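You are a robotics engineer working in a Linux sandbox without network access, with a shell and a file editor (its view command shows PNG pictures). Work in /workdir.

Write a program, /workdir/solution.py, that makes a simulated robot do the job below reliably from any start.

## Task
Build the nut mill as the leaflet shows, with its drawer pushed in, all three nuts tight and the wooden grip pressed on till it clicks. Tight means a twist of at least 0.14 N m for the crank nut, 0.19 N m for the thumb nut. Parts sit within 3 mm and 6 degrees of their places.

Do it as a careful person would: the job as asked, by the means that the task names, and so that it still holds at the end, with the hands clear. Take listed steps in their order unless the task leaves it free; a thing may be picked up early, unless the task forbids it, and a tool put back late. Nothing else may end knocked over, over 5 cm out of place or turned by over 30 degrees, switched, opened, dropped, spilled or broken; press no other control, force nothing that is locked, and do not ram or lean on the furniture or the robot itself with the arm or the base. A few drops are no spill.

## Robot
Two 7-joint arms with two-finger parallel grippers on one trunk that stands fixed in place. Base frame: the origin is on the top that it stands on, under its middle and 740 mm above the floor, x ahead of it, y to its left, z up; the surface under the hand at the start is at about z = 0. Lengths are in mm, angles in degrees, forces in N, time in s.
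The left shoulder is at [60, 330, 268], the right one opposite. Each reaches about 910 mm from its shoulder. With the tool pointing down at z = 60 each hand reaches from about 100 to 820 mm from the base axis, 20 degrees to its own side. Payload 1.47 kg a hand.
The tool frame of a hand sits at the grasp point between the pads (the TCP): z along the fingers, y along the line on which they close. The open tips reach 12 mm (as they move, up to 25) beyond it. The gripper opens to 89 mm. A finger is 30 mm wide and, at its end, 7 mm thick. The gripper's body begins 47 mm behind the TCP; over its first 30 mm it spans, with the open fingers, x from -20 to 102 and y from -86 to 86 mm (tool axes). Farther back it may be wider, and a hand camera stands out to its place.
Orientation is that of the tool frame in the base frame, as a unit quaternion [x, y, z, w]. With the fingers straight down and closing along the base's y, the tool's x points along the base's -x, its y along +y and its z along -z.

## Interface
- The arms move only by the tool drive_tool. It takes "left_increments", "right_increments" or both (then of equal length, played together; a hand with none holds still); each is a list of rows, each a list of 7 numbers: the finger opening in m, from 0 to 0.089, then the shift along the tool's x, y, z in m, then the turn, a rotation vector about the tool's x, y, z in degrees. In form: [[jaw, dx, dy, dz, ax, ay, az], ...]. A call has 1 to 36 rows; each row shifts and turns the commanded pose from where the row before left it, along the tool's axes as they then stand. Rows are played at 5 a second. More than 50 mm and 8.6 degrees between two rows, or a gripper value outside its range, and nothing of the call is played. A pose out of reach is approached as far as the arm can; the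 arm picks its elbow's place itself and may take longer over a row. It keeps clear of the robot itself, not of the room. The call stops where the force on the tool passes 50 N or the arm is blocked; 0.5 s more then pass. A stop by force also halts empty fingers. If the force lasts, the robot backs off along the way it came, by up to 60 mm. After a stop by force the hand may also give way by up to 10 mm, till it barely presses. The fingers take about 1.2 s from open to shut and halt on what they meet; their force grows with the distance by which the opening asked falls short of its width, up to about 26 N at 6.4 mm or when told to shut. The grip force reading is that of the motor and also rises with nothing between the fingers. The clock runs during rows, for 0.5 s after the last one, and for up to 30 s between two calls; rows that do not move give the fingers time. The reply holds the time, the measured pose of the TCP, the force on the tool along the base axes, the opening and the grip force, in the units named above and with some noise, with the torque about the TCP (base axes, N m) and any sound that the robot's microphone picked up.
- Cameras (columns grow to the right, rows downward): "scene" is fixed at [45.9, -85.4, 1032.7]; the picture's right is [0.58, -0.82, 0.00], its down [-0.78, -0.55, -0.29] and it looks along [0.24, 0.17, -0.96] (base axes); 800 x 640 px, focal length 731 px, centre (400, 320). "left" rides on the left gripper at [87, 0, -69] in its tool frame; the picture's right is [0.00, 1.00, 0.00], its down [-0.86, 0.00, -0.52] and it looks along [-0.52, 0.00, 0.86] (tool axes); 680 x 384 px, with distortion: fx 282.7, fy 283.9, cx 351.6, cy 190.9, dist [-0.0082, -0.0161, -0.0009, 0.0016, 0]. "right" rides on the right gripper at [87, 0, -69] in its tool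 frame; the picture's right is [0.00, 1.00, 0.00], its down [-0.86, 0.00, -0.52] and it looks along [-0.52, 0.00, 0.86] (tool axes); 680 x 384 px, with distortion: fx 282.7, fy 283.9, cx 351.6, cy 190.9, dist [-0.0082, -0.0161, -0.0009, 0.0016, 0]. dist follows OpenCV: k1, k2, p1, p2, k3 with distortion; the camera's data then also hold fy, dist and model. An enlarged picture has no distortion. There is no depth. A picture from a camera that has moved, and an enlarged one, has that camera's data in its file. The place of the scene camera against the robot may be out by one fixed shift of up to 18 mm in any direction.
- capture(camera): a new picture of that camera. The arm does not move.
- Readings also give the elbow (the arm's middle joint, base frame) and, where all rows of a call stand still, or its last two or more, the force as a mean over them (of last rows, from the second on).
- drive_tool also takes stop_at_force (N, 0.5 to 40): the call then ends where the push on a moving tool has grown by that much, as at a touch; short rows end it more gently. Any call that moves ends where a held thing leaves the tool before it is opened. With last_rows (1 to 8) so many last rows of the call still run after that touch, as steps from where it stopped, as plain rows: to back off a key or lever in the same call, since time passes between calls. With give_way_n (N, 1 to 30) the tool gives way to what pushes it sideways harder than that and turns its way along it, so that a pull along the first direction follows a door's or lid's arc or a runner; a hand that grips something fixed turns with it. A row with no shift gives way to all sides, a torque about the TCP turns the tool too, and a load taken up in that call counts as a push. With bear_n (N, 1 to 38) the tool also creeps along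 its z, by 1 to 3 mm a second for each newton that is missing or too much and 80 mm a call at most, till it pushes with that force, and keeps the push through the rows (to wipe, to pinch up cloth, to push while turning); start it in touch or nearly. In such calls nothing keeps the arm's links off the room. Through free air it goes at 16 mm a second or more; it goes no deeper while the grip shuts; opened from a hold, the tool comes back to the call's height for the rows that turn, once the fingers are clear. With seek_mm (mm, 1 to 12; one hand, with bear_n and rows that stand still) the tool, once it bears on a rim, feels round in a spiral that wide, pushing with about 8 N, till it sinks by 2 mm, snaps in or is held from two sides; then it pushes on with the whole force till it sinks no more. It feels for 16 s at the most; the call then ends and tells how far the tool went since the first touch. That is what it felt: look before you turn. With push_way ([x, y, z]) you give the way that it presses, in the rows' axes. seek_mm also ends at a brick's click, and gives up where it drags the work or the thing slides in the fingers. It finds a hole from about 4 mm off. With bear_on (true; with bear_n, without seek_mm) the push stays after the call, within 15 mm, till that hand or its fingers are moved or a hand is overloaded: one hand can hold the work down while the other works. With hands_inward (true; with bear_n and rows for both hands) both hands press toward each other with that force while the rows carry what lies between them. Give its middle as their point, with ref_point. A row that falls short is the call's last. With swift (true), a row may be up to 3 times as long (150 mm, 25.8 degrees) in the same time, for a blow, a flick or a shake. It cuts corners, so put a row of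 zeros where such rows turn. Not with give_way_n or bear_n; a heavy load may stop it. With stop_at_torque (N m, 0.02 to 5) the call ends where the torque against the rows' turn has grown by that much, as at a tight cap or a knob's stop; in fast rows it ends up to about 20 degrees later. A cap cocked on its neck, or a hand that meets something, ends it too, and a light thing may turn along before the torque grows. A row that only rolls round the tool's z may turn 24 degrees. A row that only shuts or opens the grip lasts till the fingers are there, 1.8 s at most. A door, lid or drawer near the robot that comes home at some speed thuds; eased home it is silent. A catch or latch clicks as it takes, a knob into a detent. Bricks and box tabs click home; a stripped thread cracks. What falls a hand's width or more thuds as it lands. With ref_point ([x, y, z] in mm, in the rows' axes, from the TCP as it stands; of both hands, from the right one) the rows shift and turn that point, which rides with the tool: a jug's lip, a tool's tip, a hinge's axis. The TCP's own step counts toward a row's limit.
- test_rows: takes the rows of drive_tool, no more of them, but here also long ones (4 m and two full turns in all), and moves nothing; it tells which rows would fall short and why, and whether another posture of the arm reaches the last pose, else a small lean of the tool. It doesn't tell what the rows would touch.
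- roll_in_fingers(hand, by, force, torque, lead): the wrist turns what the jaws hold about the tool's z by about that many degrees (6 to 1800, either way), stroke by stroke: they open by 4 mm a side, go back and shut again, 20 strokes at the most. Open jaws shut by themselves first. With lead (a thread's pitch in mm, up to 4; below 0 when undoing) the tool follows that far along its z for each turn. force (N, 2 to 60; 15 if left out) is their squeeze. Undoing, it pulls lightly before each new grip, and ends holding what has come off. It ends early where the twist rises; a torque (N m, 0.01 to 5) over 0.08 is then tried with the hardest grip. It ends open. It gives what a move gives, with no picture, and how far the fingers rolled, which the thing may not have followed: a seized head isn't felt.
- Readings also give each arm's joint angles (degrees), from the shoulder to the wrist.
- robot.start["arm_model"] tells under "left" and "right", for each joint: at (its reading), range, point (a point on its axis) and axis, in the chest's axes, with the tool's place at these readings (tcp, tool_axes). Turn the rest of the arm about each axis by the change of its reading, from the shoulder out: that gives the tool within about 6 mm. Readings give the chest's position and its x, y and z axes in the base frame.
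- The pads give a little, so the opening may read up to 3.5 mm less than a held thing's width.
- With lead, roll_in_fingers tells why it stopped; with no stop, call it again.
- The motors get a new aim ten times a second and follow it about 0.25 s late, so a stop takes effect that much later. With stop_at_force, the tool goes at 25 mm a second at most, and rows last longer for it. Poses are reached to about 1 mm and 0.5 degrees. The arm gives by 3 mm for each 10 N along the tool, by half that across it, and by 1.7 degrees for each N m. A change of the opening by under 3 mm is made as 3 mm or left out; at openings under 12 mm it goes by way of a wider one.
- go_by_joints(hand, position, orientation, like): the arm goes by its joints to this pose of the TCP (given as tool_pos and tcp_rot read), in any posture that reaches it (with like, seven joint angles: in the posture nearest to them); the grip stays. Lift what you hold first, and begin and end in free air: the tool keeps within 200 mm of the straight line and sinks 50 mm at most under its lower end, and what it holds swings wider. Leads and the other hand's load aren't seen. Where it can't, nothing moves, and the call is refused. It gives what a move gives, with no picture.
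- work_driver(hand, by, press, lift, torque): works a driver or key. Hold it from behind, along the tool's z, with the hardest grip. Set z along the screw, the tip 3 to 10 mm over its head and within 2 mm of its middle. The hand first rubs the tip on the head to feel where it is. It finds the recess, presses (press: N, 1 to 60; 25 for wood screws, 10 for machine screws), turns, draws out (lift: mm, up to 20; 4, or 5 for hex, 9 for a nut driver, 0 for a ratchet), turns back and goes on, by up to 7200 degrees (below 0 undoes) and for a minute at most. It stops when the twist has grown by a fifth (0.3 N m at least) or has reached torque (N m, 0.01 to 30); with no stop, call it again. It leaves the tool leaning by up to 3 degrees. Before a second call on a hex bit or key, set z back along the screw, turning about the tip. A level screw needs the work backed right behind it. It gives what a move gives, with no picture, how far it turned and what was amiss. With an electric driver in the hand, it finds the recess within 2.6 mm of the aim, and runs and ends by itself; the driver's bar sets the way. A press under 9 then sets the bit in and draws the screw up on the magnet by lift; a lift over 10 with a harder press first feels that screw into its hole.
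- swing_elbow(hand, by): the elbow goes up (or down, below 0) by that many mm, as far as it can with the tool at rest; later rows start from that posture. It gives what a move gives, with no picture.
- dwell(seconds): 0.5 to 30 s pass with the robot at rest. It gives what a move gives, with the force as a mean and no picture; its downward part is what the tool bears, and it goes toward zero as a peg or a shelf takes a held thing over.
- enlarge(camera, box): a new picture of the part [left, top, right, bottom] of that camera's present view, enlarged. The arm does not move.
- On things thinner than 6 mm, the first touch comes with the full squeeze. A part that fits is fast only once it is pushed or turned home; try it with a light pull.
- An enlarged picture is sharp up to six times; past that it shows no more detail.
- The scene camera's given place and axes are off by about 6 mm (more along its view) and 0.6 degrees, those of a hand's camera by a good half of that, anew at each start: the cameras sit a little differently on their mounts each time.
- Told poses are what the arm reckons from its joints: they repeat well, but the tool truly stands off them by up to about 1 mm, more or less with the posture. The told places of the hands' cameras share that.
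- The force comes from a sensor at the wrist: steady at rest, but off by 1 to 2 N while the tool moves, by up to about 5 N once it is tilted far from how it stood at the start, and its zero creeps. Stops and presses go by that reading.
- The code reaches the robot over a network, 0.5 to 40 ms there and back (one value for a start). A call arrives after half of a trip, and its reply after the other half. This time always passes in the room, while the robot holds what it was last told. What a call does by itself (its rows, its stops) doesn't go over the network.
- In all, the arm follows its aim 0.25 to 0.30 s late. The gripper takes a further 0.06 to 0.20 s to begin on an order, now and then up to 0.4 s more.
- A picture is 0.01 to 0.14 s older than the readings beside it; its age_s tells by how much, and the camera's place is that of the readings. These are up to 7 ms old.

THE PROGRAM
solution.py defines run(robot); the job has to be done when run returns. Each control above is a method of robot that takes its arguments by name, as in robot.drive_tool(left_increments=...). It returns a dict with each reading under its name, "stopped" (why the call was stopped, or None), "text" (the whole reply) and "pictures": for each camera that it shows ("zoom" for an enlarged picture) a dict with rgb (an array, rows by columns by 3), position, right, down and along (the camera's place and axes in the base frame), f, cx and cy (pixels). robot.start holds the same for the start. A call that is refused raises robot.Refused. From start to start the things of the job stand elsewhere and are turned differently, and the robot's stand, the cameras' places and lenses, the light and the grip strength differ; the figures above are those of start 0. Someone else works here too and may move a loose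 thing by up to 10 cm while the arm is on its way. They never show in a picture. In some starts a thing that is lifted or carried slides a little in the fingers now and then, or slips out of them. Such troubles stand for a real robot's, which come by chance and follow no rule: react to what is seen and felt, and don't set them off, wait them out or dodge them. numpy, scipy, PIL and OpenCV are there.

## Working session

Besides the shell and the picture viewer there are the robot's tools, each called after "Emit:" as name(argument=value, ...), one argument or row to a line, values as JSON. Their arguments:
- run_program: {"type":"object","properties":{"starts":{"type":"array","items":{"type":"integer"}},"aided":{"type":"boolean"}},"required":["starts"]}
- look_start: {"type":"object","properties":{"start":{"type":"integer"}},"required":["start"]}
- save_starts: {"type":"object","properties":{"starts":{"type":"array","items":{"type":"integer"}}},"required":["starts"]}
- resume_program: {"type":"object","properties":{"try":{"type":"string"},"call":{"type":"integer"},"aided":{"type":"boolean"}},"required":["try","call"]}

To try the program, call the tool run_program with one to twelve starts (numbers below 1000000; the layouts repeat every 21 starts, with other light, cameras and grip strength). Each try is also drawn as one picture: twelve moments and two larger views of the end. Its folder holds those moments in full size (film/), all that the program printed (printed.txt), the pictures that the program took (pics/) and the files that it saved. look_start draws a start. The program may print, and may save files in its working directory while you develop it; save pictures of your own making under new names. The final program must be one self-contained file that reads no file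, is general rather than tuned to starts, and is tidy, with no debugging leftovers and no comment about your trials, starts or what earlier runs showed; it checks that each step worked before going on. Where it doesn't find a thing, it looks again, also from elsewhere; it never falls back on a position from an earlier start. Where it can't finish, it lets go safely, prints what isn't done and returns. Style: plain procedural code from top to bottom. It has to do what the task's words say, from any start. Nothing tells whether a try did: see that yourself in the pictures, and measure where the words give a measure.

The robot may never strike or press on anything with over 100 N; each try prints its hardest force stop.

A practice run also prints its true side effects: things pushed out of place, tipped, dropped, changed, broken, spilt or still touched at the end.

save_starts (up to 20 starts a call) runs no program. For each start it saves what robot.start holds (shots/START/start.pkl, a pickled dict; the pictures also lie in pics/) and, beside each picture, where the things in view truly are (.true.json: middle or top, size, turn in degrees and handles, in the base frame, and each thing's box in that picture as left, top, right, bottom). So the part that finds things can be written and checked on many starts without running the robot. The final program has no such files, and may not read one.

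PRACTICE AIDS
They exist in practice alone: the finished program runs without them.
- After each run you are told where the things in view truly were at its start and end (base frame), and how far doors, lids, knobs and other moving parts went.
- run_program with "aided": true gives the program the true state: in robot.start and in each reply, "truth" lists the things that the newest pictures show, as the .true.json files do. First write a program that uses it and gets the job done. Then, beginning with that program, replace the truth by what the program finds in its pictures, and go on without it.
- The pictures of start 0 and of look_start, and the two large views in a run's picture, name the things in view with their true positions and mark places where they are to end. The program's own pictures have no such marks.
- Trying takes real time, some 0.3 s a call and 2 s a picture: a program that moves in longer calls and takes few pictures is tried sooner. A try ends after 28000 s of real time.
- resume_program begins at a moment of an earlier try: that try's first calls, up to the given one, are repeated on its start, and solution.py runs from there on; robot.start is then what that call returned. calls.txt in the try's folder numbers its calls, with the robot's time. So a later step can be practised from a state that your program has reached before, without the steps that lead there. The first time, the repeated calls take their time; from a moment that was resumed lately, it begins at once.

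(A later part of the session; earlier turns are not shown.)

```bash
cd /workdir && cat src/30_fitting.py src/35_colours.py src/50_looking.py
```

```text
# ---------------------------------------------------------------------------------------------
# Fitting shapes to pictures
# ---------------------------------------------------------------------------------------------

def project(view, points):
    """Pixels and depths of points."""
    q = (np.asarray(points, float) - view['pose'][:3, 3]) @ view['pose'][:3, :3]
    depth = np.maximum(q[..., 2], 1e-3)
    return view['centre'] + view['f'] * q[..., :2] / depth[..., None], depth


def onto_level(view, pixels, z=0):
    """Where the rays of pixels meet the level z."""
    flat = (np.asarray(pixels, float) - view['centre']) / view['f']
    rays = np.concatenate([flat, np.ones_like(flat[..., :1])], -1) @ view['pose'][:3, :3].T
    eye = view['pose'][:3, 3]
    return eye + rays * (z - eye[2]) / np.minimum(rays[..., 2:], -1e-3)


def in_picture(view, pixels, border=2):
    size = np.array(view['rgb'].shape[1::-1])
    return ((pixels >= border) & (pixels <= size - 1 - border)).all(-1)


def sample(image, pixels):
    """Image values at an array (rows by columns by 2) of pixels."""
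    grid = np.ascontiguousarray(pixels, np.float32)
    return cv2.remap(image, grid, None, cv2.INTER_LINEAR, borderMode=cv2.BORDER_REPLICATE)


def cropped(view, points):
    """The part of the view that holds the points."""
    pixels, size = project(view, points)[0], np.array(view['rgb'].shape[1::-1])
    (x0, y0), (x1, y1) = (pixels.min(0) - 12).clip(0, size - 9).astype(int), (pixels.max(0) + 12).clip(9, size).astype(int)
    return dict(view, rgb=view['rgb'][y0:y1, x0:x1], centre=view['centre'] - (x0, y0), slopes={}, colours=None)


def slopes(view, blur):
    """The picture's colour gradient as a tensor (xx, xy, yy), in contrast per edge."""
    blur = 2 ** (round(2 * np.log2(max(blur, 1))) / 2)
    if blur not in view['slopes']:
        tone = cv2.GaussianBlur(np.sqrt(view['rgb'] / view['light'] + 0.01).astype(np.float32), (0, 0), blur)
        tone = 2.5 * tone - 1.5 * tone.mean(2, keepdims=True)
        gx, gy = (cv2.Scharr(tone, -1, *d) * np.float32(2.5 * blur / 32) for d in ((1, 0), (0, 1)))
        view['slopes'][blur] = np.dstack([(gx * gx).mean(2), (gx * gy).mean(2), (gy * gy).mean(2)])
    return view['slopes'][blur]


def edge_strength(view, pixels, normals, blur):
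    """Contrast across edges, from 0 to 1; pixels has a row for each normal."""
    xx, xy, yy = np.moveaxis(sample(slopes(view, blur), pixels), -1, 0)
    nx, ny = normals[:, :1], normals[:, 1:]
    across = (xx * nx * nx + 2 * xy * nx * ny + yy * ny * ny).clip(0)
    return (np.sqrt(across) - 1.5 * np.sqrt((xx + yy - across).clip(0))).clip(0)


def visible_edges(form, pose, view, others=()):
    """The shape's edge points that the view shows, with their pixels, normals and depths."""
    eye = view['pose'][:3, 3]
    members = [(form, pose)] + [(part, pose @ seat) for part, seat in form.get('fitted', ())]
    edges = [(np.vstack([part['edges'], *outlines(part, carry(inverse(at), eye))]), at) for part, at in members]
    points = np.vstack([carry(at, some[:, :3]) for some, at in edges])
    tangents = np.vstack([some[:, 3:] @ at[:3, :3].T for some, at in edges])
    pixels, depth = project(view, points)
    along = (project(view, points + 0.1 * tangents)[0] - pixels) * depth[:, None] / view['f']
    length = np.linalg.norm(along, axis=1)
    keep = in_picture(view, pixels, 4) & (length > 0.02) & (depth > 20)
    keep[keep] = ~hidden(points[keep], eye, [*members, *others])
    keep[keep] = ~hidden(points[keep], eye, view['screens'], -1.5)
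    return points[keep], pixels[keep], along[keep, ::-1] * [1, -1] / length[keep, None], depth[keep]


def edge_misses(form, pose, view, span, others=()):
    """For each edge point: itself, the way in space across it, the picture's offset, a weight, a pixel's size."""
    points, pixels, normals, depth = visible_edges(form, pose, view, others)
    if len(points) < 3:
        return np.zeros((0, 3)), np.zeros((0, 3)), *np.zeros((3, 0))
    scale = view['f'] / depth
    span = max(span, 2 / np.median(scale))
    steps = np.linspace(-1.5 * span, 1.5 * span, 37)
    probes = pixels[:, None] + steps[:, None] * (normals * scale[:, None])[:, None]
    strength = edge_strength(view, probes, normals, span * np.median(scale) / 8)
    left, mid, right = strength[:, :-2], strength[:, 1:-1], strength[:, 2:]
    worth = ((mid > left) & (mid >= right)) * mid / (mid + 0.06) * np.exp(-(steps[1:-1] / span) ** 2)
    pick = np.arange(len(points)), worth.argmax(1)
    bend = np.minimum(left[pick] - 2 * mid[pick] + right[pick], -1e-9)
    offset = steps[1:-1][pick[1]] + (steps[1] - steps[0]) * ((left[pick] - right[pick]) / (2 * bend)).clip(-1, 1)
    slant = (normals * (pixels - view['centre'])).sum(1) / view['f']
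    weight = (worth[pick] > 0) * mid[pick] ** 2 / (mid[pick] ** 2 + 0.03 ** 2)
    return points, np.c_[normals, -slant] @ view['pose'][:3, :3].T, offset, weight, 1 / scale


def fit(form, pose, views, play, spans=(2, 1, 0.6, 0.4, 0.3), others=()):
    """Draws the shape onto the pictures' edges.

    play tells how far it may shift along and turn about the base's axes (six standard deviations).
    Gives the pose and the share of its edges that the pictures bear out.
    """
    play, moved, match = np.maximum(play, 1e-4), np.zeros(6), 0.0
    for span in spans:
        points, ways, offset, weight, pixel = map(np.concatenate, zip(*(
            edge_misses(form, pose, view, span, others) for view in views)))
        if len(points) < 12:
            return pose, 0.0
        rates = np.c_[ways, np.radians(np.cross(points - pose[:3, 3], ways))]
        step, miss = robust_step(rates, offset, weight, max(span, np.median(pixel)), play, moved)
        moved += step
        pose = pose_at(pose[:3, 3] + step[:3], spin(step[3:]) @ pose[:3, :3])
        match = np.mean(weight * np.exp(-(miss / np.hypot(0.3, 0.7 * pixel)) ** 2))
    return pose, match


def robust_step(rates, offset, weight, span, play, moved):
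    """Least squares that discounts stray edges and leans on the play; gives the step and what is left."""
    step = np.zeros(len(play))
    for width in (span, span / 2, span / 3, span / 3):
        trust = weight / (1 + ((offset - rates @ step) / width) ** 2) ** 2 * 300 / len(offset)
        step = np.linalg.solve(rates.T @ (trust[:, None] * rates) + np.diag(play ** -2.0),
                               rates.T @ (trust * offset) - moved / play ** 2)
    return step, offset - rates @ step


def sweep(form, poses, views, shifts, grain, others=()):
    """The best of the poses, each tried at all the shifts (about grain apart), and its score."""
    best, found = -1.0, poses[0]
    for pose in poses:
        total, count = np.zeros(len(shifts)), 8
        for view in views:
            points, _, normals, depth = visible_edges(form, pose, view, others)
            if len(points) > 8:
                some = slice(None, None, len(points) // 200 + 1)
                pixels = project(view, points[some, None] + shifts)[0]
                strength = edge_strength(view, pixels, normals[some], 0.6 * grain * view['f'] / np.median(depth))
                total += (strength / (strength + 0.06) * in_picture(view, pixels)).sum(0)
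                count += len(pixels)
        if total.max() / count > best:
            best, found = total.max() / count, shifted(pose, shifts[total.argmax()])
    return found, best


def level_grid(reach, grain):
    steps = np.arange(-round(reach / grain), round(reach / grain) + 1) * grain
    return np.array([(x, y, 0) for x in steps for y in steps if np.hypot(x, y) <= reach + grain / 2], float)


# ---------------------------------------------------------------------------------------------
# Colours
# ---------------------------------------------------------------------------------------------

TABLE, PALE, GREEN, RED, WOOD, BRASS, DARK = range(7)
TABLE_RGB = np.array([0.65, 0.82, 0.97])
# Red and blue over green, as logarithms, for all colours but the last.
HUES = np.array([(-0.22, 0.16), (0, 0), (-0.4, -0.17), (0.8, -0.05), (0.3, -0.35), (0.15, -0.8)], np.float32)
COLOUR_OF = {'body': GREEN, 'drawer': WOOD, 'ring': DARK, 'shaft': DARK, 'hopper': BRASS, 'spacer': DARK,
             'bar': GREEN, 'thumb nut': BRASS, 'bush': PALE, 'collar': PALE, 'crank': RED, 'crank nut': DARK,
             'grip': WOOD, 'board': WOOD, 'leaflet': PALE}


def light_in(rgb):
    """What white looks like in a picture, told from the blue table in it."""
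    tones = np.log(cv2.blur(rgb, (5, 5))[::4, ::4].reshape(-1, 3) + 1.0)
    tones = tones[tones[:, 1] > 3.4]
    hues = tones - tones[:, 1:2]
    table = hues[:, 2] > np.percentile(hues[:, 2], 88)
    for _ in range(4):
        table = np.linalg.norm(hues - np.median(hues[table], 0), axis=1) < 0.08
    return (np.exp(np.median(tones[table], 0)) / TABLE_RGB).astype(np.float32)


def colours(view):
    """The colour of each pixel."""
    if view.get('colours') is None:
        red, green, blue = np.moveaxis(np.log(cv2.GaussianBlur(view['rgb'] / view['light'], (0, 0), 0.7) + 0.03), -1, 0)
        nearest = np.argmin([(red - green - u) ** 2 + (blue - green - v) ** 2 for u, v in HUES], 0)
        dark = (green < -0.85) & (nearest <= PALE) | (green < -2.3)
        view['colours'] = np.where(dark, DARK, nearest).astype(np.uint8)
    return view['colours']


def silhouette(view, things, margin=0):
    """The pixels that the (shape, pose) pairs cover, grown by a margin."""
    mask = np.zeros(view['rgb'].shape[:2], np.uint8)
    for form, pose in things:
        for solid in form['solids']:
            if 'outer' in solid:
                points = np.vstack([rim(r + margin, z + dz, *solid['axis'])[::3, :3]
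                                    for r, z in solid['outer'] for dz in (-margin, margin)])
                points = carry(pose, points)
            else:
                points = corners(solid, pose, margin)
            pixels, depth = project(view, points)
            if (depth > 5).sum() > 2:
                cv2.fillConvexPoly(mask, cv2.convexHull(pixels[depth > 5].round().astype(np.int32)), 1)
    return mask > 0


def pick_out(view, image, points, outside):
    """The image's pixels at the points; those that the view misses get the outside value."""
    pixels, depth = project(view, points)
    inside = in_picture(view, pixels, 0) & (depth > 20)
    columns, rows = np.moveaxis(np.where(inside[..., None], pixels + 0.5, 0).astype(int), -1, 0)
    return np.where(inside, image[rows, columns], outside)
# ---------------------------------------------------------------------------------------------
# Looking with the hands' cameras
# ---------------------------------------------------------------------------------------------

LEVEL_PLAY = np.array([1, 1, 0, 0, 0, 1.0])


def camera_axes(picture):
    return Rotation.from_matrix(np.array([picture[key] for key in ('right', 'down', 'along')]).T).as_matrix()


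def camera_of(work, hand, pose):
    """The hand's camera with the tool at that pose, as a view."""
    picture = work['robot'].start['pictures'][hand]
    return {'pose': pose @ work['mount'][hand] @ work['lens'][hand], 'f': picture['f'], 'rgb': picture['rgb'],
            'centre': np.array([picture['cx'], picture['cy']])}


def enlarged(work, hand, box):
    """A part of the hand camera's picture, as a view."""
    pose = tool_pose(work, hand)
    picture = call(work, 'enlarge', camera=hand, box=[int(value) for value in box])['pictures']['zoom']
    stand = pose_at(pose[:3, 3], camera_axes(picture))
    fingers = shape(finger_blocks(opening_of(work, hand)))
    return {'rgb': picture['rgb'], 'f': picture['f'], 'centre': np.array([picture['cx'], picture['cy']]) - 0.5,
            'hand': hand, 'stand': stand, 'pose': stand @ work['lens'][hand], 'slopes': {},
            'light': work['light'][hand], 'screens': [(fingers, pose)]}


def look(work, hand, points):
    """A view from the hand's camera, enlarged to the points."""
    camera = camera_of(work, hand, tool_pose(work, hand))
    size = np.array(camera['rgb'].shape[1::-1])
    pixels = project(camera, points)[0].clip(0, size)
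    share = np.clip(((np.ptp(pixels, axis=0) + 12) / size).max(), 1 / 6, 1)
    corner = np.clip((pixels.min(0) + pixels.max(0) - share * size) / 2, 0, size * (1 - share))
    return enlarged(work, hand, (*corner, *corner + share * size))


def lens_matrix(view):
    return np.array([[view['f'], 0, view['centre'][0]], [0, view['f'], view['centre'][1]], [0, 0, 1]])


def joined(whole, quarters):
    """The whole view at twice its size, with the enlarged quarters laid over it."""
    view = dict(whole, f=2 * whole['f'], centre=2 * whole['centre'] + 0.5, rgb=cv2.resize(whole['rgb'], None, fx=2, fy=2))
    for quarter in quarters:
        warp = lens_matrix(view) @ view['pose'][:3, :3].T @ quarter['pose'][:3, :3] @ np.linalg.inv(lens_matrix(quarter))
        cv2.warpPerspective(quarter['rgb'], warp, view['rgb'].shape[1::-1], view['rgb'], borderMode=cv2.BORDER_TRANSPARENT)
    return view


def look_wide(work, hand):
    """All that the hand's camera shows, in detail."""
    height, width = work['robot'].start['pictures'][hand]['rgb'].shape[:2]
    boxes = np.array([(x, y, x + 0.54, y + 0.54) for y in (0, 0.46) for x in (0, 0.46)]) * (width, height, width, height)
    return joined(enlarged(work, hand, (0, 0, width, height)), [enlarged(work, hand, box) for box in boxes])


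def find_near(form, pose, views, reach, swing=0, others=(), play=LEVEL_PLAY):
    """Fits a shape that is at most reach and swing (about the vertical) from the pose."""
    poses = [pose_at(pose[:3, 3], spin((0, 0, yaw)) @ pose[:3, :3]) for yaw in spread(-swing, swing, 2.5)]
    grain = max(0.5, reach / 10)
    pose = sweep(form, poses, views, level_grid(reach, grain), grain, others)[0]
    return fit(form, pose, views, play * 2, (2 * grain, 1, 0.6, 0.4, 0.3), others)


def calibrate(work, hand, names, views):
    """Finds how the camera sits on the hand, from views of some things from several sides."""
    views, marks, weights = [view for view in views if view['hand'] == hand], [], []
    for number, name in enumerate(names):
        form, rough, others = form_of(work, name), pose_of(work, name), neighbours(work, name)
        for view in views:
            view = cropped(view, corners(form, rough, 15))
            if len(visible_edges(form, rough, view, others)[0]) > len(form['edges']) / 5:
                pose, match = find_near(form, rough, [view], 12, 2.5, others, np.array([2, 2, 2, 0.3, 0.3, 2]))
                points, ways, offset, weight, pixel = edge_misses(form, pose, view, 0.4, others)
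                sights = points + ways * offset[:, None] - view['pose'][:3, 3]
                planes = ways - sights * ((ways * sights).sum(1) / (sights * sights).sum(1))[:, None]
                marks.append((number, view['stand'], carry(inverse(pose), points), planes @ view['pose'][:3, :3]))
                weights.append(weight * (match > 0.2) / np.hypot(0.7, pixel) ** 2)
    if len(marks) < 3:
        return False

    def guess(x):
        poses = [pose_of(work, name) for name in names]
        return (work['lens'][hand] @ pose_at(x[:3], spin(x[3:6])),
                [shifted(pose, (dx, dy, 0)) @ turned((0, 0, yaw)) for pose, (dx, dy, yaw) in zip(poses, x[6:].reshape(-1, 3))])

    def misses(x):
        lens, poses = guess(x)
        return np.concatenate([(carry(inverse(stand @ lens) @ poses[number], points) * planes).sum(1)
                               for number, stand, points, planes in marks])

    play = np.array([3, 3, 3, 0.15, 0.15, 0.15] + [0.3 + 10 * work['things'][name]['doubt'] for name in names for _ in range(3)])
    x = np.zeros(len(play))
    for span in (12, 4, 1.5, 0.8):
        rates = np.array([misses(x) - misses(x + 0.01 * way) for way in np.eye(len(x))]).T / 0.01
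        x += robust_step(rates, misses(x), np.concatenate(weights), span, play, x)[0]
    work['lens'][hand], poses = guess(x)
    for name, pose in zip(names, poses):
        note_pose(work, name, pose)
    for view in views:
        view['pose'] = view['stand'] @ work['lens'][hand]
    return True


def measure(work, hand, name, reach=6, swing=0):
    """Looks at a standing thing from where the hand is and corrects its pose; tells whether it is there."""
    kind, form, rough, others = kind_of(name), form_of(work, name), pose_of(work, name), neighbours(work, name)
    views = [look(work, hand, corners(form, rough, reach + 10))]
    play = np.array([1, 1, 1, 2, 2, 2]) if name == 'crank' else LEVEL_PLAY * (1, 1, 1, 1, 1, swing > 0)
    offers = []
    for start in [rough, half_turned(kind, rough)] if name == 'drawer' and not built(work, name) else [rough]:
        pose, match = find_near(form, start, views, reach, swing, others, play)
        offers.append((match * (built(work, name) or colour_match(kind, pose, views)), pose))
    score, pose = max(offers, key=lambda offer: offer[0])
    log('   measure', name, P(pose), 'moved', (pose - rough)[:3, 3], '%.1f' % wrap(yaw_of(pose) - yaw_of(rough)), 'score', ['%.2f' % o[0] for o in offers])
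    if score > 0.16:
        note_pose(work, name, pose)
    return score > 0.16


def expect(work, hand, name, reach=5, swing=0):
    if not measure(work, hand, name, reach, swing):
        raise RuntimeError(f'the {name} is not where it was')


def note_held(work, hand, name):
    """Notes where the part sits between the fingers that have just shut on it, and how it looks there."""
    form, tool, pose = shape_of(name), tool_pose(work, hand), pose_of(work, name)
    view = look(work, hand, corners(form, pose, 12))
    pose, match = fit(form, pose, [view], np.array([0.4, 0.4, 0.2, 0.3, 0.3, 0.7]))
    log('   held', name, tool[:3, :3].T @ (pose - pose_of(work, name))[:3, 3], '%.2f' % match)
    points, ways, offset, weight, _ = edge_misses(form, pose, view, 0.6)
    points = points + ways * (offset / (ways * ways).sum(1))[:, None]
    tangents = np.cross(ways, points - view['pose'][:3, 3])
    edges = np.c_[carry(inverse(pose), points), tangents / np.linalg.norm(tangents, axis=1)[:, None] @ pose[:3, :3]]
    work['things'][name].update({'in hand': inverse(tool) @ pose, 'looks': dict(form, solids=[], edges=edges[weight > 0.4])})


def has_slid(work, hand, name):
    """Tells whether the part has moved between the fingers, and notes where it is then."""
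    check_held(work, hand, name)
    form, rough, tool = work['things'][name]['looks'], pose_of(work, name), tool_pose(work, hand)
    views = [look(work, hand, corners(form, rough, 12))]
    pose, match = fit(form, rough, views, np.full(6, 0.4), (0.8, 0.5, 0.3))
    pads = tool @ pose_at((0, 0, finger_reach(opening_of(work, hand)) - 7))
    slips = [pads @ turned((0, angle, 0)) @ inverse(pads) @ rough for angle in range(-24, 25, 3)]
    slid = sweep(form, slips, views, level_grid(12, 0.8)[:, (0, 2, 1)] @ tool[:3, :3].T, 0.8)[0]
    slid, better = fit(form, slid, views, np.full(6, 3.0))
    log('   slid?', name, *('%s %s %.2f' % (tool[:3, :3].T @ (middle_of(form, p) - middle_of(form, rough)), tool[:3, :3].T @ spin_of(p[:3, :3] @ rough[:3, :3].T), m) for p, m in ((pose, match), (slid, better))), truth_of(work, name))
    pose = slid if better > match + 0.12 else pose
    moved = np.linalg.norm(corners(form, pose) - corners(form, rough), axis=1).mean() > 1
    if moved:
        work['things'][name]['in hand'] = inverse(tool) @ pose
    return moved


def check_held(work, hand, name):
    if opening_of(work, hand) < 4:
        del work['things'][name]
        raise RuntimeError(f'the {name} is not in the fingers')
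```

```bash
cd /workdir && cat src/55_finding.py src/58_survey.py; cat dev/rig.py
```

```text
# ---------------------------------------------------------------------------------------------
# Finding things in wide views
# ---------------------------------------------------------------------------------------------

CELL = 5
LYING_TILT = {'grip': 82, 'hopper': 73, 'shaft': 96}
# Things that look much the same after half a turn, and the point that they turn about.
HALF_TURNS = {'drawer': (0, 9.8), 'crank': (37.5, 0), 'board': (0, 0)}


def half_turned(kind, pose):
    pivot = flat_pose(*HALF_TURNS[kind])
    return pose @ pivot @ turned((0, 0, 180)) @ inverse(pivot)


def stances(kind, fallen):
    """Rotations in which a part comes to rest."""
    turns = [(0, 0, 0)] + [(0, tilt, 0) for tilt in (-14, 12) if kind == 'crank']
    if kind == 'grip' or fallen and kind in (*ROUND, 'shaft'):
        turns.append((0, LYING_TILT.get(kind, 90), 0))
    elif fallen:
        turns += [(90, 0, 0), (-90, 0, 0)]
    if fallen and kind not in (*TWO_FACED, 'shaft'):
        turns.append((0, 166 if kind == 'crank' else 180, 0))
    return [spin(turn) for turn in turns]


def level_cells(low, high, z=0):
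    return np.stack(np.meshgrid(*map(np.arange, low, high, (CELL, CELL)), [z], indexing='ij'), -1)[:, :, 0]


def unexplained(work, view, margin=2.5):
    """Colours of the pixels that no known thing accounts for; the rest is -1."""
    known = [(shape_of(name), pose_of(work, name)) for name in work['things']]
    return np.where(silhouette(view, view['screens'] + known, margin), -1, colours(view).astype(np.int8))


def likely_places(kind, cells, views, images, count):
    """The cells that show the kind's colour in most views."""
    hits, seen = np.zeros((2, *cells.shape[:2]), np.float32)
    for view, image in zip(views, images):
        colour = pick_out(view, image, cells, -1)
        hits += colour == COLOUR_OF[kind]
        seen += colour >= 0
    size = np.mean((SHAPES[kind]['high'] - SHAPES[kind]['low'])[:2]) / CELL
    share = (hits / (seen + 0.5)) ** 2
    heat = cv2.GaussianBlur(share, (0, 0), 0.3 * size) - cv2.GaussianBlur(share, (0, 0), 0.8 * size)
    if size < 10:
        heat -= cv2.GaussianBlur(share, (0, 0), 1.2 * size)
    places, least = [], max(0.01, 0.1 * heat.max())
    while len(places) < count and heat.max() > least:
        row, column = np.unravel_index(heat.argmax(), heat.shape)
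        places.append(cells[row, column])
        cv2.circle(heat, (int(column), int(row)), int(0.6 * size) + 1, 0, -1)
    return places


def best_views(views, form, place, others):
    """The views that show best what may stand at the place, cut down to it."""
    reach = np.linalg.norm(form['high'] - form['low']) / 2 + 12
    box = place + np.array([(x, y, z) for x in (-reach, 0, reach) for y in (-reach, 0, reach) for z in (3, form['high'][2])])
    core, worth = (box + box.mean(0)) / 2, []
    for view in views:
        pixels, depth = project(view, core)
        shown = in_picture(view, pixels) & ~hidden(core, view['pose'][:3, 3], [*view['screens'], *others])
        worth.append(shown.mean() ** 2 * view['f'] / depth.mean())
    return [cropped(views[i], box) for i in np.argsort(worth)[::-1][:4] if worth[i] > 0.3 * max(worth)]


def colour_share(form, pose, colour, views):
    """How much of the shape's outline is filled with that colour."""
    hits = total = 0
    for view in views:
        inside = silhouette(view, [(form, pose)], -1) & ~silhouette(view, view['screens'])
        hits, total = hits + (colours(view)[inside] == colour).sum(), total + inside.sum()
    return hits / (total + 20)


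def colour_match(kind, pose, views):
    """How well the colours suit a part at that pose, from 0 to 1."""
    share = colour_share(SHAPES[kind], pose, COLOUR_OF[kind], views)
    knob = shape(SHAPES['drawer']['solids'][-1:])
    knob_seen = colour_share(knob, pose, BRASS, views) - colour_share(knob, pose, TABLE, views) if kind == 'drawer' else 1
    return min(1, (4 if kind in ('collar', 'shaft') else 2) * share) * np.clip(0.7 + 0.8 * knob_seen, 0.2, 1)


def rated(kind, form, pose, views, others, span=2):
    """The pose drawn onto the views, after its score."""
    play = np.array([3, 3, 3, 5, 5, 5]) if kind == 'crank' else 3 * LEVEL_PLAY
    pose, match = fit(form, pose, views, play, (1.5 * span, span, 2, 1.2, 0.8), others)
    return match * colour_match(kind, pose, views), pose


def try_at(work, kind, form, place, views, fallen):
    """The pose near the place in which the thing suits the views best, after its score."""
    others = things_near(work, place, None)
    views = best_views(views, form, place, others)
    size = np.linalg.norm((form['high'] - form['low'])[:2])
    grain, offers = max(1.5, size / 35), [(0, None)]
    for axes in stances(kind, fallen) if views else ():
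        yaws = range(0, 180 if kind == 'body' else 360, 8 if size > 80 else 15) if kind not in ROUND or abs(axes[2, 2]) < 0.9 else [0]
        poses = [resting(form, spin((0, 0, yaw)) @ axes, place) for yaw in yaws]
        pose = sweep(form, poses, views[:2], level_grid(8 + size / 8, grain), grain, others)[0]
        offers.append(rated(kind, form, pose, views, others, 2 * grain))
        if kind in HALF_TURNS:
            offers.append(rated(kind, form, half_turned(kind, offers[-1][1]), views, others))
    return max(offers, key=lambda offer: offer[0])


def offers_for(work, kind, form, views, images, fallen=False):
    """Poses in which such a thing may rest, after their scores."""
    low, high = work['table']
    if 'body' in work['things']:
        middle = pose_of(work, 'body')[:2, 3]
        low, high = np.maximum(low, middle - 700), np.minimum(high, middle + 700)
    height = {'body': 55, 'board': 8, 'crank': 12, 'grip': 14, 'spacer': 30}.get(kind, 0.8 * form['high'][2])
    cells = level_cells(low, high, min(height, 12) if fallen else height)
    places = likely_places(kind, cells, views, images, 3 if np.ptp(form['edges'][:, :2]) > 80 else 10)
    return [try_at(work, kind, form, place * (1, 1, 0), views, fallen) for place in places]


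def still_there(work, name, views):
    """Whether the views show the thing where it was last."""
    form, pose, others = form_of(work, name), pose_of(work, name), neighbours(work, name)
    views = best_views(views, form, middle_of(form, pose) - UP * form['high'][2] / 2, others)
    score, found = rated(kind_of(name), form, pose, views, others) if views else (0, pose)
    log('   still there', name, '%.2f' % score, gap_between(pose, found))
    if score > 0.15:
        note_pose(work, name, found, 1)
    return score > 0.15


def overlaps(work, name, pose):
    """Whether a thing at that pose would take the room of another part."""
    form = shape_of(name)
    return any(np.mean(distance_to(shape_of(other), carry(inverse(pose_of(work, other)) @ pose, surface(form))) < 2) > 0.3
               or distance_to(form, carry(inverse(pose), [middle_of(shape_of(other), pose_of(work, other))]))[0] < 0
               for other in work['things'] if other in PARTS)


def find_parts(work, views, fallen):
    """Adds the missing parts that the views show."""
    missing = [name for name in PARTS if name not in work['things']]
    images = [unexplained(work, view) for view in views] if missing else []
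    offers = [(*offer, kind) for kind in sorted({kind_of(name) for name in missing})
              for offer in offers_for(work, kind, SHAPES[kind], views, images, fallen)]
    for score, pose, kind in sorted(offers, key=lambda offer: -offer[0]):
        name = next((name for name in missing if kind_of(name) == kind and name not in work['things']), None)
        if name and score > 0.22 and not overlaps(work, name, pose):
            note_pose(work, name, pose, 2)
            log('   found', name, P(pose), '%.2f' % score)


def find_stand(work, name, views):
    """Finds the mill's body or the board, with the parts that sit on it."""
    things = work['things']
    if name in things and still_there(work, name, views):
        return
    if name in things:
        group = {other: things.pop(other) for other in (*riders(work, name), name)}
    else:
        group = {part: {'on': name, 'seat': seat, 'doubt': 2} for part, seat in ON_BOARD.items() if name == 'board'}
    form = dict(SHAPES[name], fitted=[(shape_of(part), thing['seat']) for part, thing in group.items() if part != name])
    offers = offers_for(work, name, form, views, [unexplained(work, view) for view in views])
    score, pose = max(offers, key=lambda offer: offer[0], default=(0, None))
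    log('   found', name, pose is not None and P(pose), '%.2f' % score)
    if score > 0.08 or name in group:
        things.update(group)
    if score <= 0.08:
        raise RuntimeError(f'the {name} is not to be seen')
    if name == 'body' and name in group and pose[:3, 0] @ group[name]['pose'][:3, 0] < 0:
        pose = pose @ turned((0, 0, 180))
    note_pose(work, name, pose, 2)


def find_table(work, views):
    """Sets the bounds of the top that the views show; walls are taken to stand on them."""
    cells = level_cells((-100, -1000), (1000, 1200))
    blue = sum(pick_out(view, colours(view), cells, -1) == TABLE for view in views) > 0
    blue = cv2.morphologyEx(blue.astype(np.uint8), cv2.MORPH_OPEN, np.ones((7, 7)))
    labels, sizes = cv2.connectedComponentsWithStats(blue)[1:3]
    points = cells[np.isin(labels, 1 + np.flatnonzero(sizes[1:, 4] > 400))][:, :2]
    arms = np.vstack([arm_cloud(work, hand) for hand in HANDS])
    low, high = (arms[:, :2] - arms[:, 3:] + 10).min(0), (arms[:, :2] + arms[:, 3:] - 10).max(0)
    points = np.vstack([points, (points[0, 0], low[1]), high])
    work['table'] = np.array([points.min(0), points.max(0)])


def find_leaflets(work, views):
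    form, (near, far) = SHAPES['leaflet'], work['table']
    shifts = np.array([(x, y, 0) for x in np.arange(far[0] - 150, far[0] - 60, 6) for y in np.arange(near[1], far[1], 6)])
    inner, outer = form['edges'][::4, :3] * (0.94, 0.95, 0.9) + (0, 0, 12), form['edges'][::4, :3] * (1.1, 1.05, 1)
    for name in ('leaflet 1', 'leaflet 2'):
        scores = np.zeros(len(shifts))
        for view in views:
            a, b = (pick_out(view, colours(view), shifts[:, None] + points, -1) for points in (inner, outer))
            scores += ((a == PALE) & (b == TABLE)).sum(1) - (a == TABLE).sum(1)
        place = shifts[scores.argmax()]
        near_views = [cropped(view, corners(form, pose_at(place), 20)) for view in views]
        pose, match = fit(form, pose_at(place), near_views, 10 * LEVEL_PLAY, (12, 6, 3, 2))
        log('   leaflet', P(pose), match, scores.max())
        if match > 0.12 and scores.max() > 20:
            note_pose(work, name, pose, 3)
        shifts = shifts[np.abs(shifts[:, 1] - place[1]) > 400]


def find_clutter(work, views):
    """Points on whatever else stands on the table: what several views show in front of it, and none as bare."""
    (x0, y0), (x1, y1) = work['table']
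    top, images = shape([block(x0 + 15, x1 - 15, y0 + 15, y1 - 15, 0, 0)]), []
    for view in views:
        rows, columns = np.indices(view['rgb'].shape[:2])[:, ::4, ::4]
        inside = buried(top, onto_level(view, np.dstack([columns, rows])).reshape(-1, 3), -0.1).reshape(rows.shape)
        shadows = (colours(view) == DARK) & (unexplained(work, view, 14) < 0)
        images.append((unexplained(work, view, 4) > TABLE) & ~shadows & (cv2.resize(np.uint8(inside), view['rgb'].shape[1::-1]) > 0))
    cells = level_cells(*work['table'])
    height = np.zeros(cells.shape[:2], np.float32)
    for z in range(3, 125, 8):
        votes, spots = np.zeros(height.size), np.arange(height.size)
        for view, image in zip(views, images):
            points = cells.reshape(-1, 3)[spots] + (0, 0, z)
            votes[spots] += pick_out(view, image, points, False)
            bare = pick_out(view, colours(view), points, -1) == TABLE
            votes[spots[bare]], spots = 0, spots[~bare]
        solid = cv2.morphologyEx(np.uint8(votes >= (2 if z < 90 else 3)).reshape(height.shape), cv2.MORPH_OPEN, np.ones((2, 2)))
        height[solid > 0] = z + 5
    work['height'] = height
    lowest = cv2.erode(height, np.ones((3, 3)))
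    work['clutter'] = np.array([(*cells[i, j, :2], z, 4) for i, j in np.argwhere(height)
                                for z in np.arange(height[i, j], lowest[i, j] - 1, -8)]).reshape(-1, 4)
# ---------------------------------------------------------------------------------------------
# Surveying the table
# ---------------------------------------------------------------------------------------------

# Where the left hand looks from (x, y, heading, pitch); the right one mirrors them.
STATIONS = ((400, 100, -34, 0), (420, 100, -34, 40), (450, 330, 0, 40), (400, 560, 25, 30), (340, 520, 25, 0), (390, 330, 0, 0))


def begin(robot):
    """All that the program knows, as it stands at the start."""
    start = robot.start
    work = {'robot': robot, 'readings': start, 'things': {}, 'heard': '', 'surveys': 0, 'builder': None,
            'clutter': np.zeros((0, 4)), 'kept free': np.zeros((0, 4)), 'table': None,
            'jaw': {}, 'shoulder': {}, 'ranges': {}, 'mount': {}, 'lens': {}, 'light': {}}
    note_pose(work, 'mast', np.eye(4))
    for hand, base in zip(HANDS, ('arm base 1', 'arm base 2')):
        tool, picture = tool_pose(work, hand), start['pictures'][hand]
        axes = camera_axes(picture)
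        work['jaw'][hand] = WIDEST
        work['shoulder'][hand] = np.add(start['chest position'], start['arm_model'][hand]['point'][0])
        work['ranges'][hand] = np.array(start['arm_model'][hand]['range'])
        work['mount'][hand] = pose_at(axes=tool[:3, :3].T @ axes)
        work['lens'][hand] = pose_at(axes.T @ (picture['position'] - tool[:3, 3]))
        work['light'][hand] = light_in(picture['rgb'])
        note_pose(work, base, flat_pose(*work['shoulder'][hand][:2]), 9)
    return work


def tour(work):
    """Wide views of the whole table, from somewhat different places each time."""
    views, dice = [], np.random.default_rng(work['surveys'])
    if work['table'] is None:
        views = [look_wide(work, hand) for hand in HANDS]
        find_table(work, views)
    else:
        for hand in HANDS:
            park(work, hand)
    for hand in HANDS[::-1]:
        if not held_by(work, hand):
            work['jaw'][hand] = WIDEST
        for place in STATIONS:
            change = dice.uniform(-1, 1, 4) * (40, 60, 25, 10) * (work['surveys'] > 0)
            if travel(work, hand, station(hand, *(place + change))):
                views.append(look_wide(work, hand))
        park(work, hand)
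    work['surveys'] += 1
    return views


def go_to_see(work, hand, points, heading, place):
    """Turns the camera toward the heading, at a place that is told from the points' top and turns with it."""
    top, cloud = np.append(points[:, :2].mean(0), points[:, 2].max()), obstacles(work)
    poses = [pose_at(top + spin((0, 0, heading)) @ place + higher * UP, tool_axes(heading)) for higher in (0, 60, 120)]
    return any(awkwardness(work, hand, pose, work['jaw'][hand], cloud) < 5 and travel(work, hand, pose) for pose in poses)


def look_from(work, hand, name, heading, place):
    box = corners(shape_of(name), pose_of(work, name), 8)
    return look(work, hand, box) if go_to_see(work, hand, box, heading, place) else None


def fly_round(work, hand):
    """Views of the mill from above, with the camera on different sides and at two heights."""
    out = bearing(pose_of(work, 'body')[:3, 3] - work['shoulder'][hand])
    places = ((-40, 0, 50), (0, 40, 110), (-60, -30, 50), (0, -40, 110), (20, 0, 50))
    views = [look_from(work, hand, 'body', out + roll, place) for roll, place in zip((-140, -70, 0, 70, 140), places)]
    return [view for view in views if view]


def find_front(work, hand):
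    """Turns the body's axes so that the side with the slot, which bears bright letters, is at -y."""
    pose, turn = pose_of(work, 'body'), yaw_of(tool_pose(work, hand))
    sides = [(side, yaw_of(pose) + 90 * side + aside) for aside in (0, 25, -25, 50, -50) for side in (-1, 1)]
    for side, heading in sorted(sides[:2], key=lambda option: abs(wrap(option[1] - turn))) + sides[2:]:
        view = look_from(work, hand, 'body', heading, (105, 0, 40))
        if view:
            letters = np.stack(np.meshgrid(np.r_[-65:-35, 35:65], [54 * side], np.r_[24:37], indexing='ij'), -1)[:, 0]
            red = sample(view['rgb'], project(view, carry(pose, letters))[0])[..., 0] / view['light'][0] + 0.02
            contrast = np.percentile(red, 93) / np.percentile(red, 30)
            log('   front', side, contrast)
            if (contrast > 1.9) == (side > 0):
                note_pose(work, 'body', pose @ turned((0, 0, 180)))
            return
    raise RuntimeError('neither side of the mill can be looked at')


def set_up(work, views):
    """Chooses the hand that builds, and calibrates both cameras."""
    mill = pose_of(work, 'body')[:3, 3]
    builder = min(HANDS, key=lambda hand: np.linalg.norm(mill - work['shoulder'][hand]))
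    find_leaflets(work, views)
    calibrate(work, builder, ['body', 'board'], views + fly_round(work, builder))
    calibrate(work, other_hand(builder), ['body', 'board'], views)
    find_leaflets(work, views)
    find_front(work, builder)
    work['builder'] = builder
    log('   lens', *(work['lens'][h][:3, 3] for h in HANDS), 'body', P(pose_of(work, 'body')), 'table', work['table'].ravel())


def survey(work):
    """Looks the whole table over and brings all that is known of it up to date."""
    views = tour(work)
    if not work['builder']:
        find_table(work, views)
    find_stand(work, 'body', views)
    find_stand(work, 'board', views)
    if not work['builder']:
        set_up(work, views)
    for name in loose_parts(work) + riders(work, 'board'):
        if not still_there(work, name, views):
            del work['things'][name]
    find_parts(work, views, False)
    find_parts(work, views, True)
    find_clutter(work, views)
"""Dev rig: loads src/*.py into one namespace, logs calls, keeps views, checkpoints."""
import os
for _v in ('OMP_NUM_THREADS','OPENBLAS_NUM_THREADS'): os.environ[_v]='1'
import resource, glob, pickle, time, sys, traceback
for _f in sorted(glob.glob('/workdir/src/[0-9]*.py')): exec(compile(open(_f).read(), _f, 'exec'))
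cv2.setNumThreads(1)
np.set_printoptions(precision=1, suppress=True, linewidth=200)
LOG = None
def log(*a):
    global LOG
    if LOG is None: LOG = open('log.txt', 'a', buffering=1)
    print(*a, file=LOG)
_call, _look, _look_wide, _attempt = call, look, look_wide, attempt
T0 = time.time(); CAP = 2700
def call(work, control, **k):
    if time.time() - T0 > CAP: raise SystemExit('real time cap')
    r = _call(work, control, **k); work['calls'] = work.get('calls', 0) + 1
    if r.get('truth') and control == 'enlarge': work['truth'] = r['truth']
    if control == 'test_rows' and 'every row' not in r['text']: log('   test_rows:', r['text'][:200].replace('\n', ' '))
    for l in r['text'].split('\n'):
        if control not in ('test_rows', 'enlarge', 'capture') and not l.startswith(('left_', 'right_', 'chest', 'time', 'stops so far', 'head pan', 'hardest press', 'fingers rolled', 'strokes', 'left joints', 'right joints')) and l.strip() and ('changed by as much' not in l or k.get('stop_at_force', 0) > 10): log('   #%d %s:' % (work['calls'], control), l[:230])
    return r
def keep(work, v, tag=''):
    v['id'] = work['calls']; os.makedirs('views', exist_ok=True)
    jpg = cv2.imencode('.jpg', v['rgb'], [cv2.IMWRITE_JPEG_QUALITY, 96, cv2.IMWRITE_JPEG_SAMPLING_FACTOR, cv2.IMWRITE_JPEG_SAMPLING_FACTOR_444])[1]
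    pickle.dump(dict(view=dict(v, rgb=jpg), things=work['things'], lens=work['lens'], readings={k: x for k, x in work['readings'].items() if k.endswith(('pos', 'rot', 'opening'))}), open('views/%04d%s.pkl' % (work['calls'], tag), 'wb'))
    return v
def load_view(f):
    d = pickle.load(open(f, 'rb')); d['view']['rgb'] = cv2.imdecode(d['view']['rgb'], 1); return d
def look(work, hand, points): return keep(work, _look(work, hand, points))
def look_wide(work, hand): return keep(work, _look_wide(work, hand), 'w')
def truth_of(work, name):
    f, p = shape_of(name), pose_of(work, name); lo, hi = extent(f, p); m = (lo + hi) / 2
    c = [np.array(o['centre']) - m for o in work.get('truth', ()) if KINDS.get(o['name']) == kind_of(name)]
    h = work['things'][name].get('hand'); A = tool_pose(work, h)[:3, :3] if h else np.eye(3)
    return 'true %s' % (A.T @ min(c, key=np.linalg.norm)) if c else ''
def attempt(work, step, *a):
    log('STEP', getattr(step, '__name__', None) or step.keywords['name'], work.get('calls', 0), 'MB', resource.getrusage(0).ru_maxrss // 1024)
    try: return _attempt(work, step, *a)
    except BaseException:
        log(traceback.format_exc()); checkpoint(work, 'crash'); raise
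def show(work, hand, tag=''):
    r = work['readings']; p = tool_pose(work, hand)
    log('#%d' % work.get('calls', 0), tag, 't%.0f' % r['time'], p[:3, 3], 'h%.0f' % bearing(p[:3, 0]), 'F', r[hand + '_wrist_force'], 'op', r[hand + '_opening'], 'cpu%.0f' % time.process_time())
def P(p): return '%s y%.1f t%.1f' % (p[:3, 3], bearing(p[:3, 0]), angle_between(p[:3, 2], (0, 0, 1)))
def checkpoint(work, tag):
    os.makedirs('state', exist_ok=True)
    d = {k: v for k, v in work.items() if k != 'robot'}; d['readings'] = {k: v for k, v in work['readings'].items() if k != 'pictures'}
    pics = {h: dict(p, rgb=p['rgb'].shape) for h, p in work['robot'].start['pictures'].items()}
    pickle.dump((d, pics), open('state/%s.pkl' % tag, 'wb'))
    log('CHECKPOINT', tag, 'call', work.get('calls', 0))
class _R:
    class Refused(Exception): pass
def restore(robot, run, tag):
    work, pics = pickle.load(open('/workdir/runs/%s/state/%s.pkl' % (run, tag), 'rb'))
    pics = {h: dict(p, rgb=np.zeros(p['rgb'], 'u1')) for h, p in pics.items()}
    if robot is None:
        robot = _R(); robot.start = work['readings']; robot.test_rows = lambda **k: {'text': 'every row is in reach'}
    robot.start['pictures'] = pics
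    return dict(work, robot=robot, readings=robot.start)
def draw(v, items, s=1.5, gain=1.5, others=()):
    im = cv2.resize(np.clip(v['rgb'][:, :, ::-1] * float(gain), 0, 255).astype('u1'), None, fx=s, fy=s, interpolation=cv2.INTER_CUBIC)
    for i, (form, pose) in enumerate(items):
        for p in visible_edges(form, pose, v, [*others, *items[:i], *items[i + 1:]])[1]:
            cv2.circle(im, tuple(np.round(((p + .5) * s - .5) * 16).astype(int)), 16, [(0, 0, 255), (0, 255, 0), (255, 0, 255)][i % 3], -1, cv2.LINE_AA, 4)
    return im
KINDS = {'mill body': 'body', 'meal drawer': 'drawer', 'burr ring': 'ring', 'cone shaft': 'shaft', 'brass hopper': 'hopper', 'bridge bar': 'bar', 'nylon bush': 'bush', 'knurled collar': 'collar', 'crank arm': 'crank', 'long spacer': 'spacer', 'wooden grip': 'grip', 'crank nut': 'crank nut', 'thumb nut': 'thumb nut', 'parts board': 'board'}
```

```bash
cd /workdir && cat solution.py; ls runs | tail -20; for r in runs/036* runs/037*; do echo == $r; cat $r/printed.txt | cut -c1-260 | head -40; done
```

```text
exec(open('/workdir/dev/rig.py').read())
def run(robot):
    work=begin(robot); h='left'; work['table']=np.array([[-50,-1000],[745,900.]])
    def st(tag,r=None):
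        log(tag, work['readings']['time'], joints_of(work,h), P(tool_pose(work,h)), opening_of(work,h), [l for l in r['text'].split('\n') if l.startswith(('strokes','fingers rolled','stopped','left joints'))] if r else '')
    def rif(**k): st('rif %s'%k, _call(work,'roll_in_fingers',hand=h,**k))
    work['jaw'][h]=37
    p=holding_pose((261,258,3),28,-20,0)
    p=holding_pose((453,432,10),48,15,0); work['jaw'][h]=60
    travel(work,h,shifted(p,50*UP)); go_straight(work,h,p); st('at')
    rif(by=60); rif(by=120); rif(by=120); rif(by=200); rif(by=360)
    rise(work,h,150)
    post=carry(flat_pose(451,245,0,-82),(-58,0,0)); p=holding_pose((*post[:2],120),8,0,0); work['jaw'][h]=30
    travel(work,h,shifted(p,70*UP)); go_straight(work,h,p); st('at')
    rif(by=120,lead=1.25,torque=0.12)
    p=holding_pose((*post[:2],120),8,60,0); go_straight(work,h,p); st('at')
    rif(by=120,lead=1.25,torque=0.3)
    p=holding_pose((*post[:2],120),8,60,0); go_straight(work,h,p); st('at')
    rif(by=30,lead=1.25,torque=0.12)
030_start10
031_start0
031_start1
031_start10
031_start2
031_start3
031_start8
032_start2
033_start2
034_start16
034_start2
034_start3
035_start0
035_start10
035_start15
035_start16
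035_start2
035_start3
036_start0
037_start10
== runs/036_start0
Traceback (most recent call last):
  File "solution.py", line 25, in run
    guarded(work,go)
    ^^^^^^^
NameError: name 'guarded' is not defined
== runs/037_start10
```

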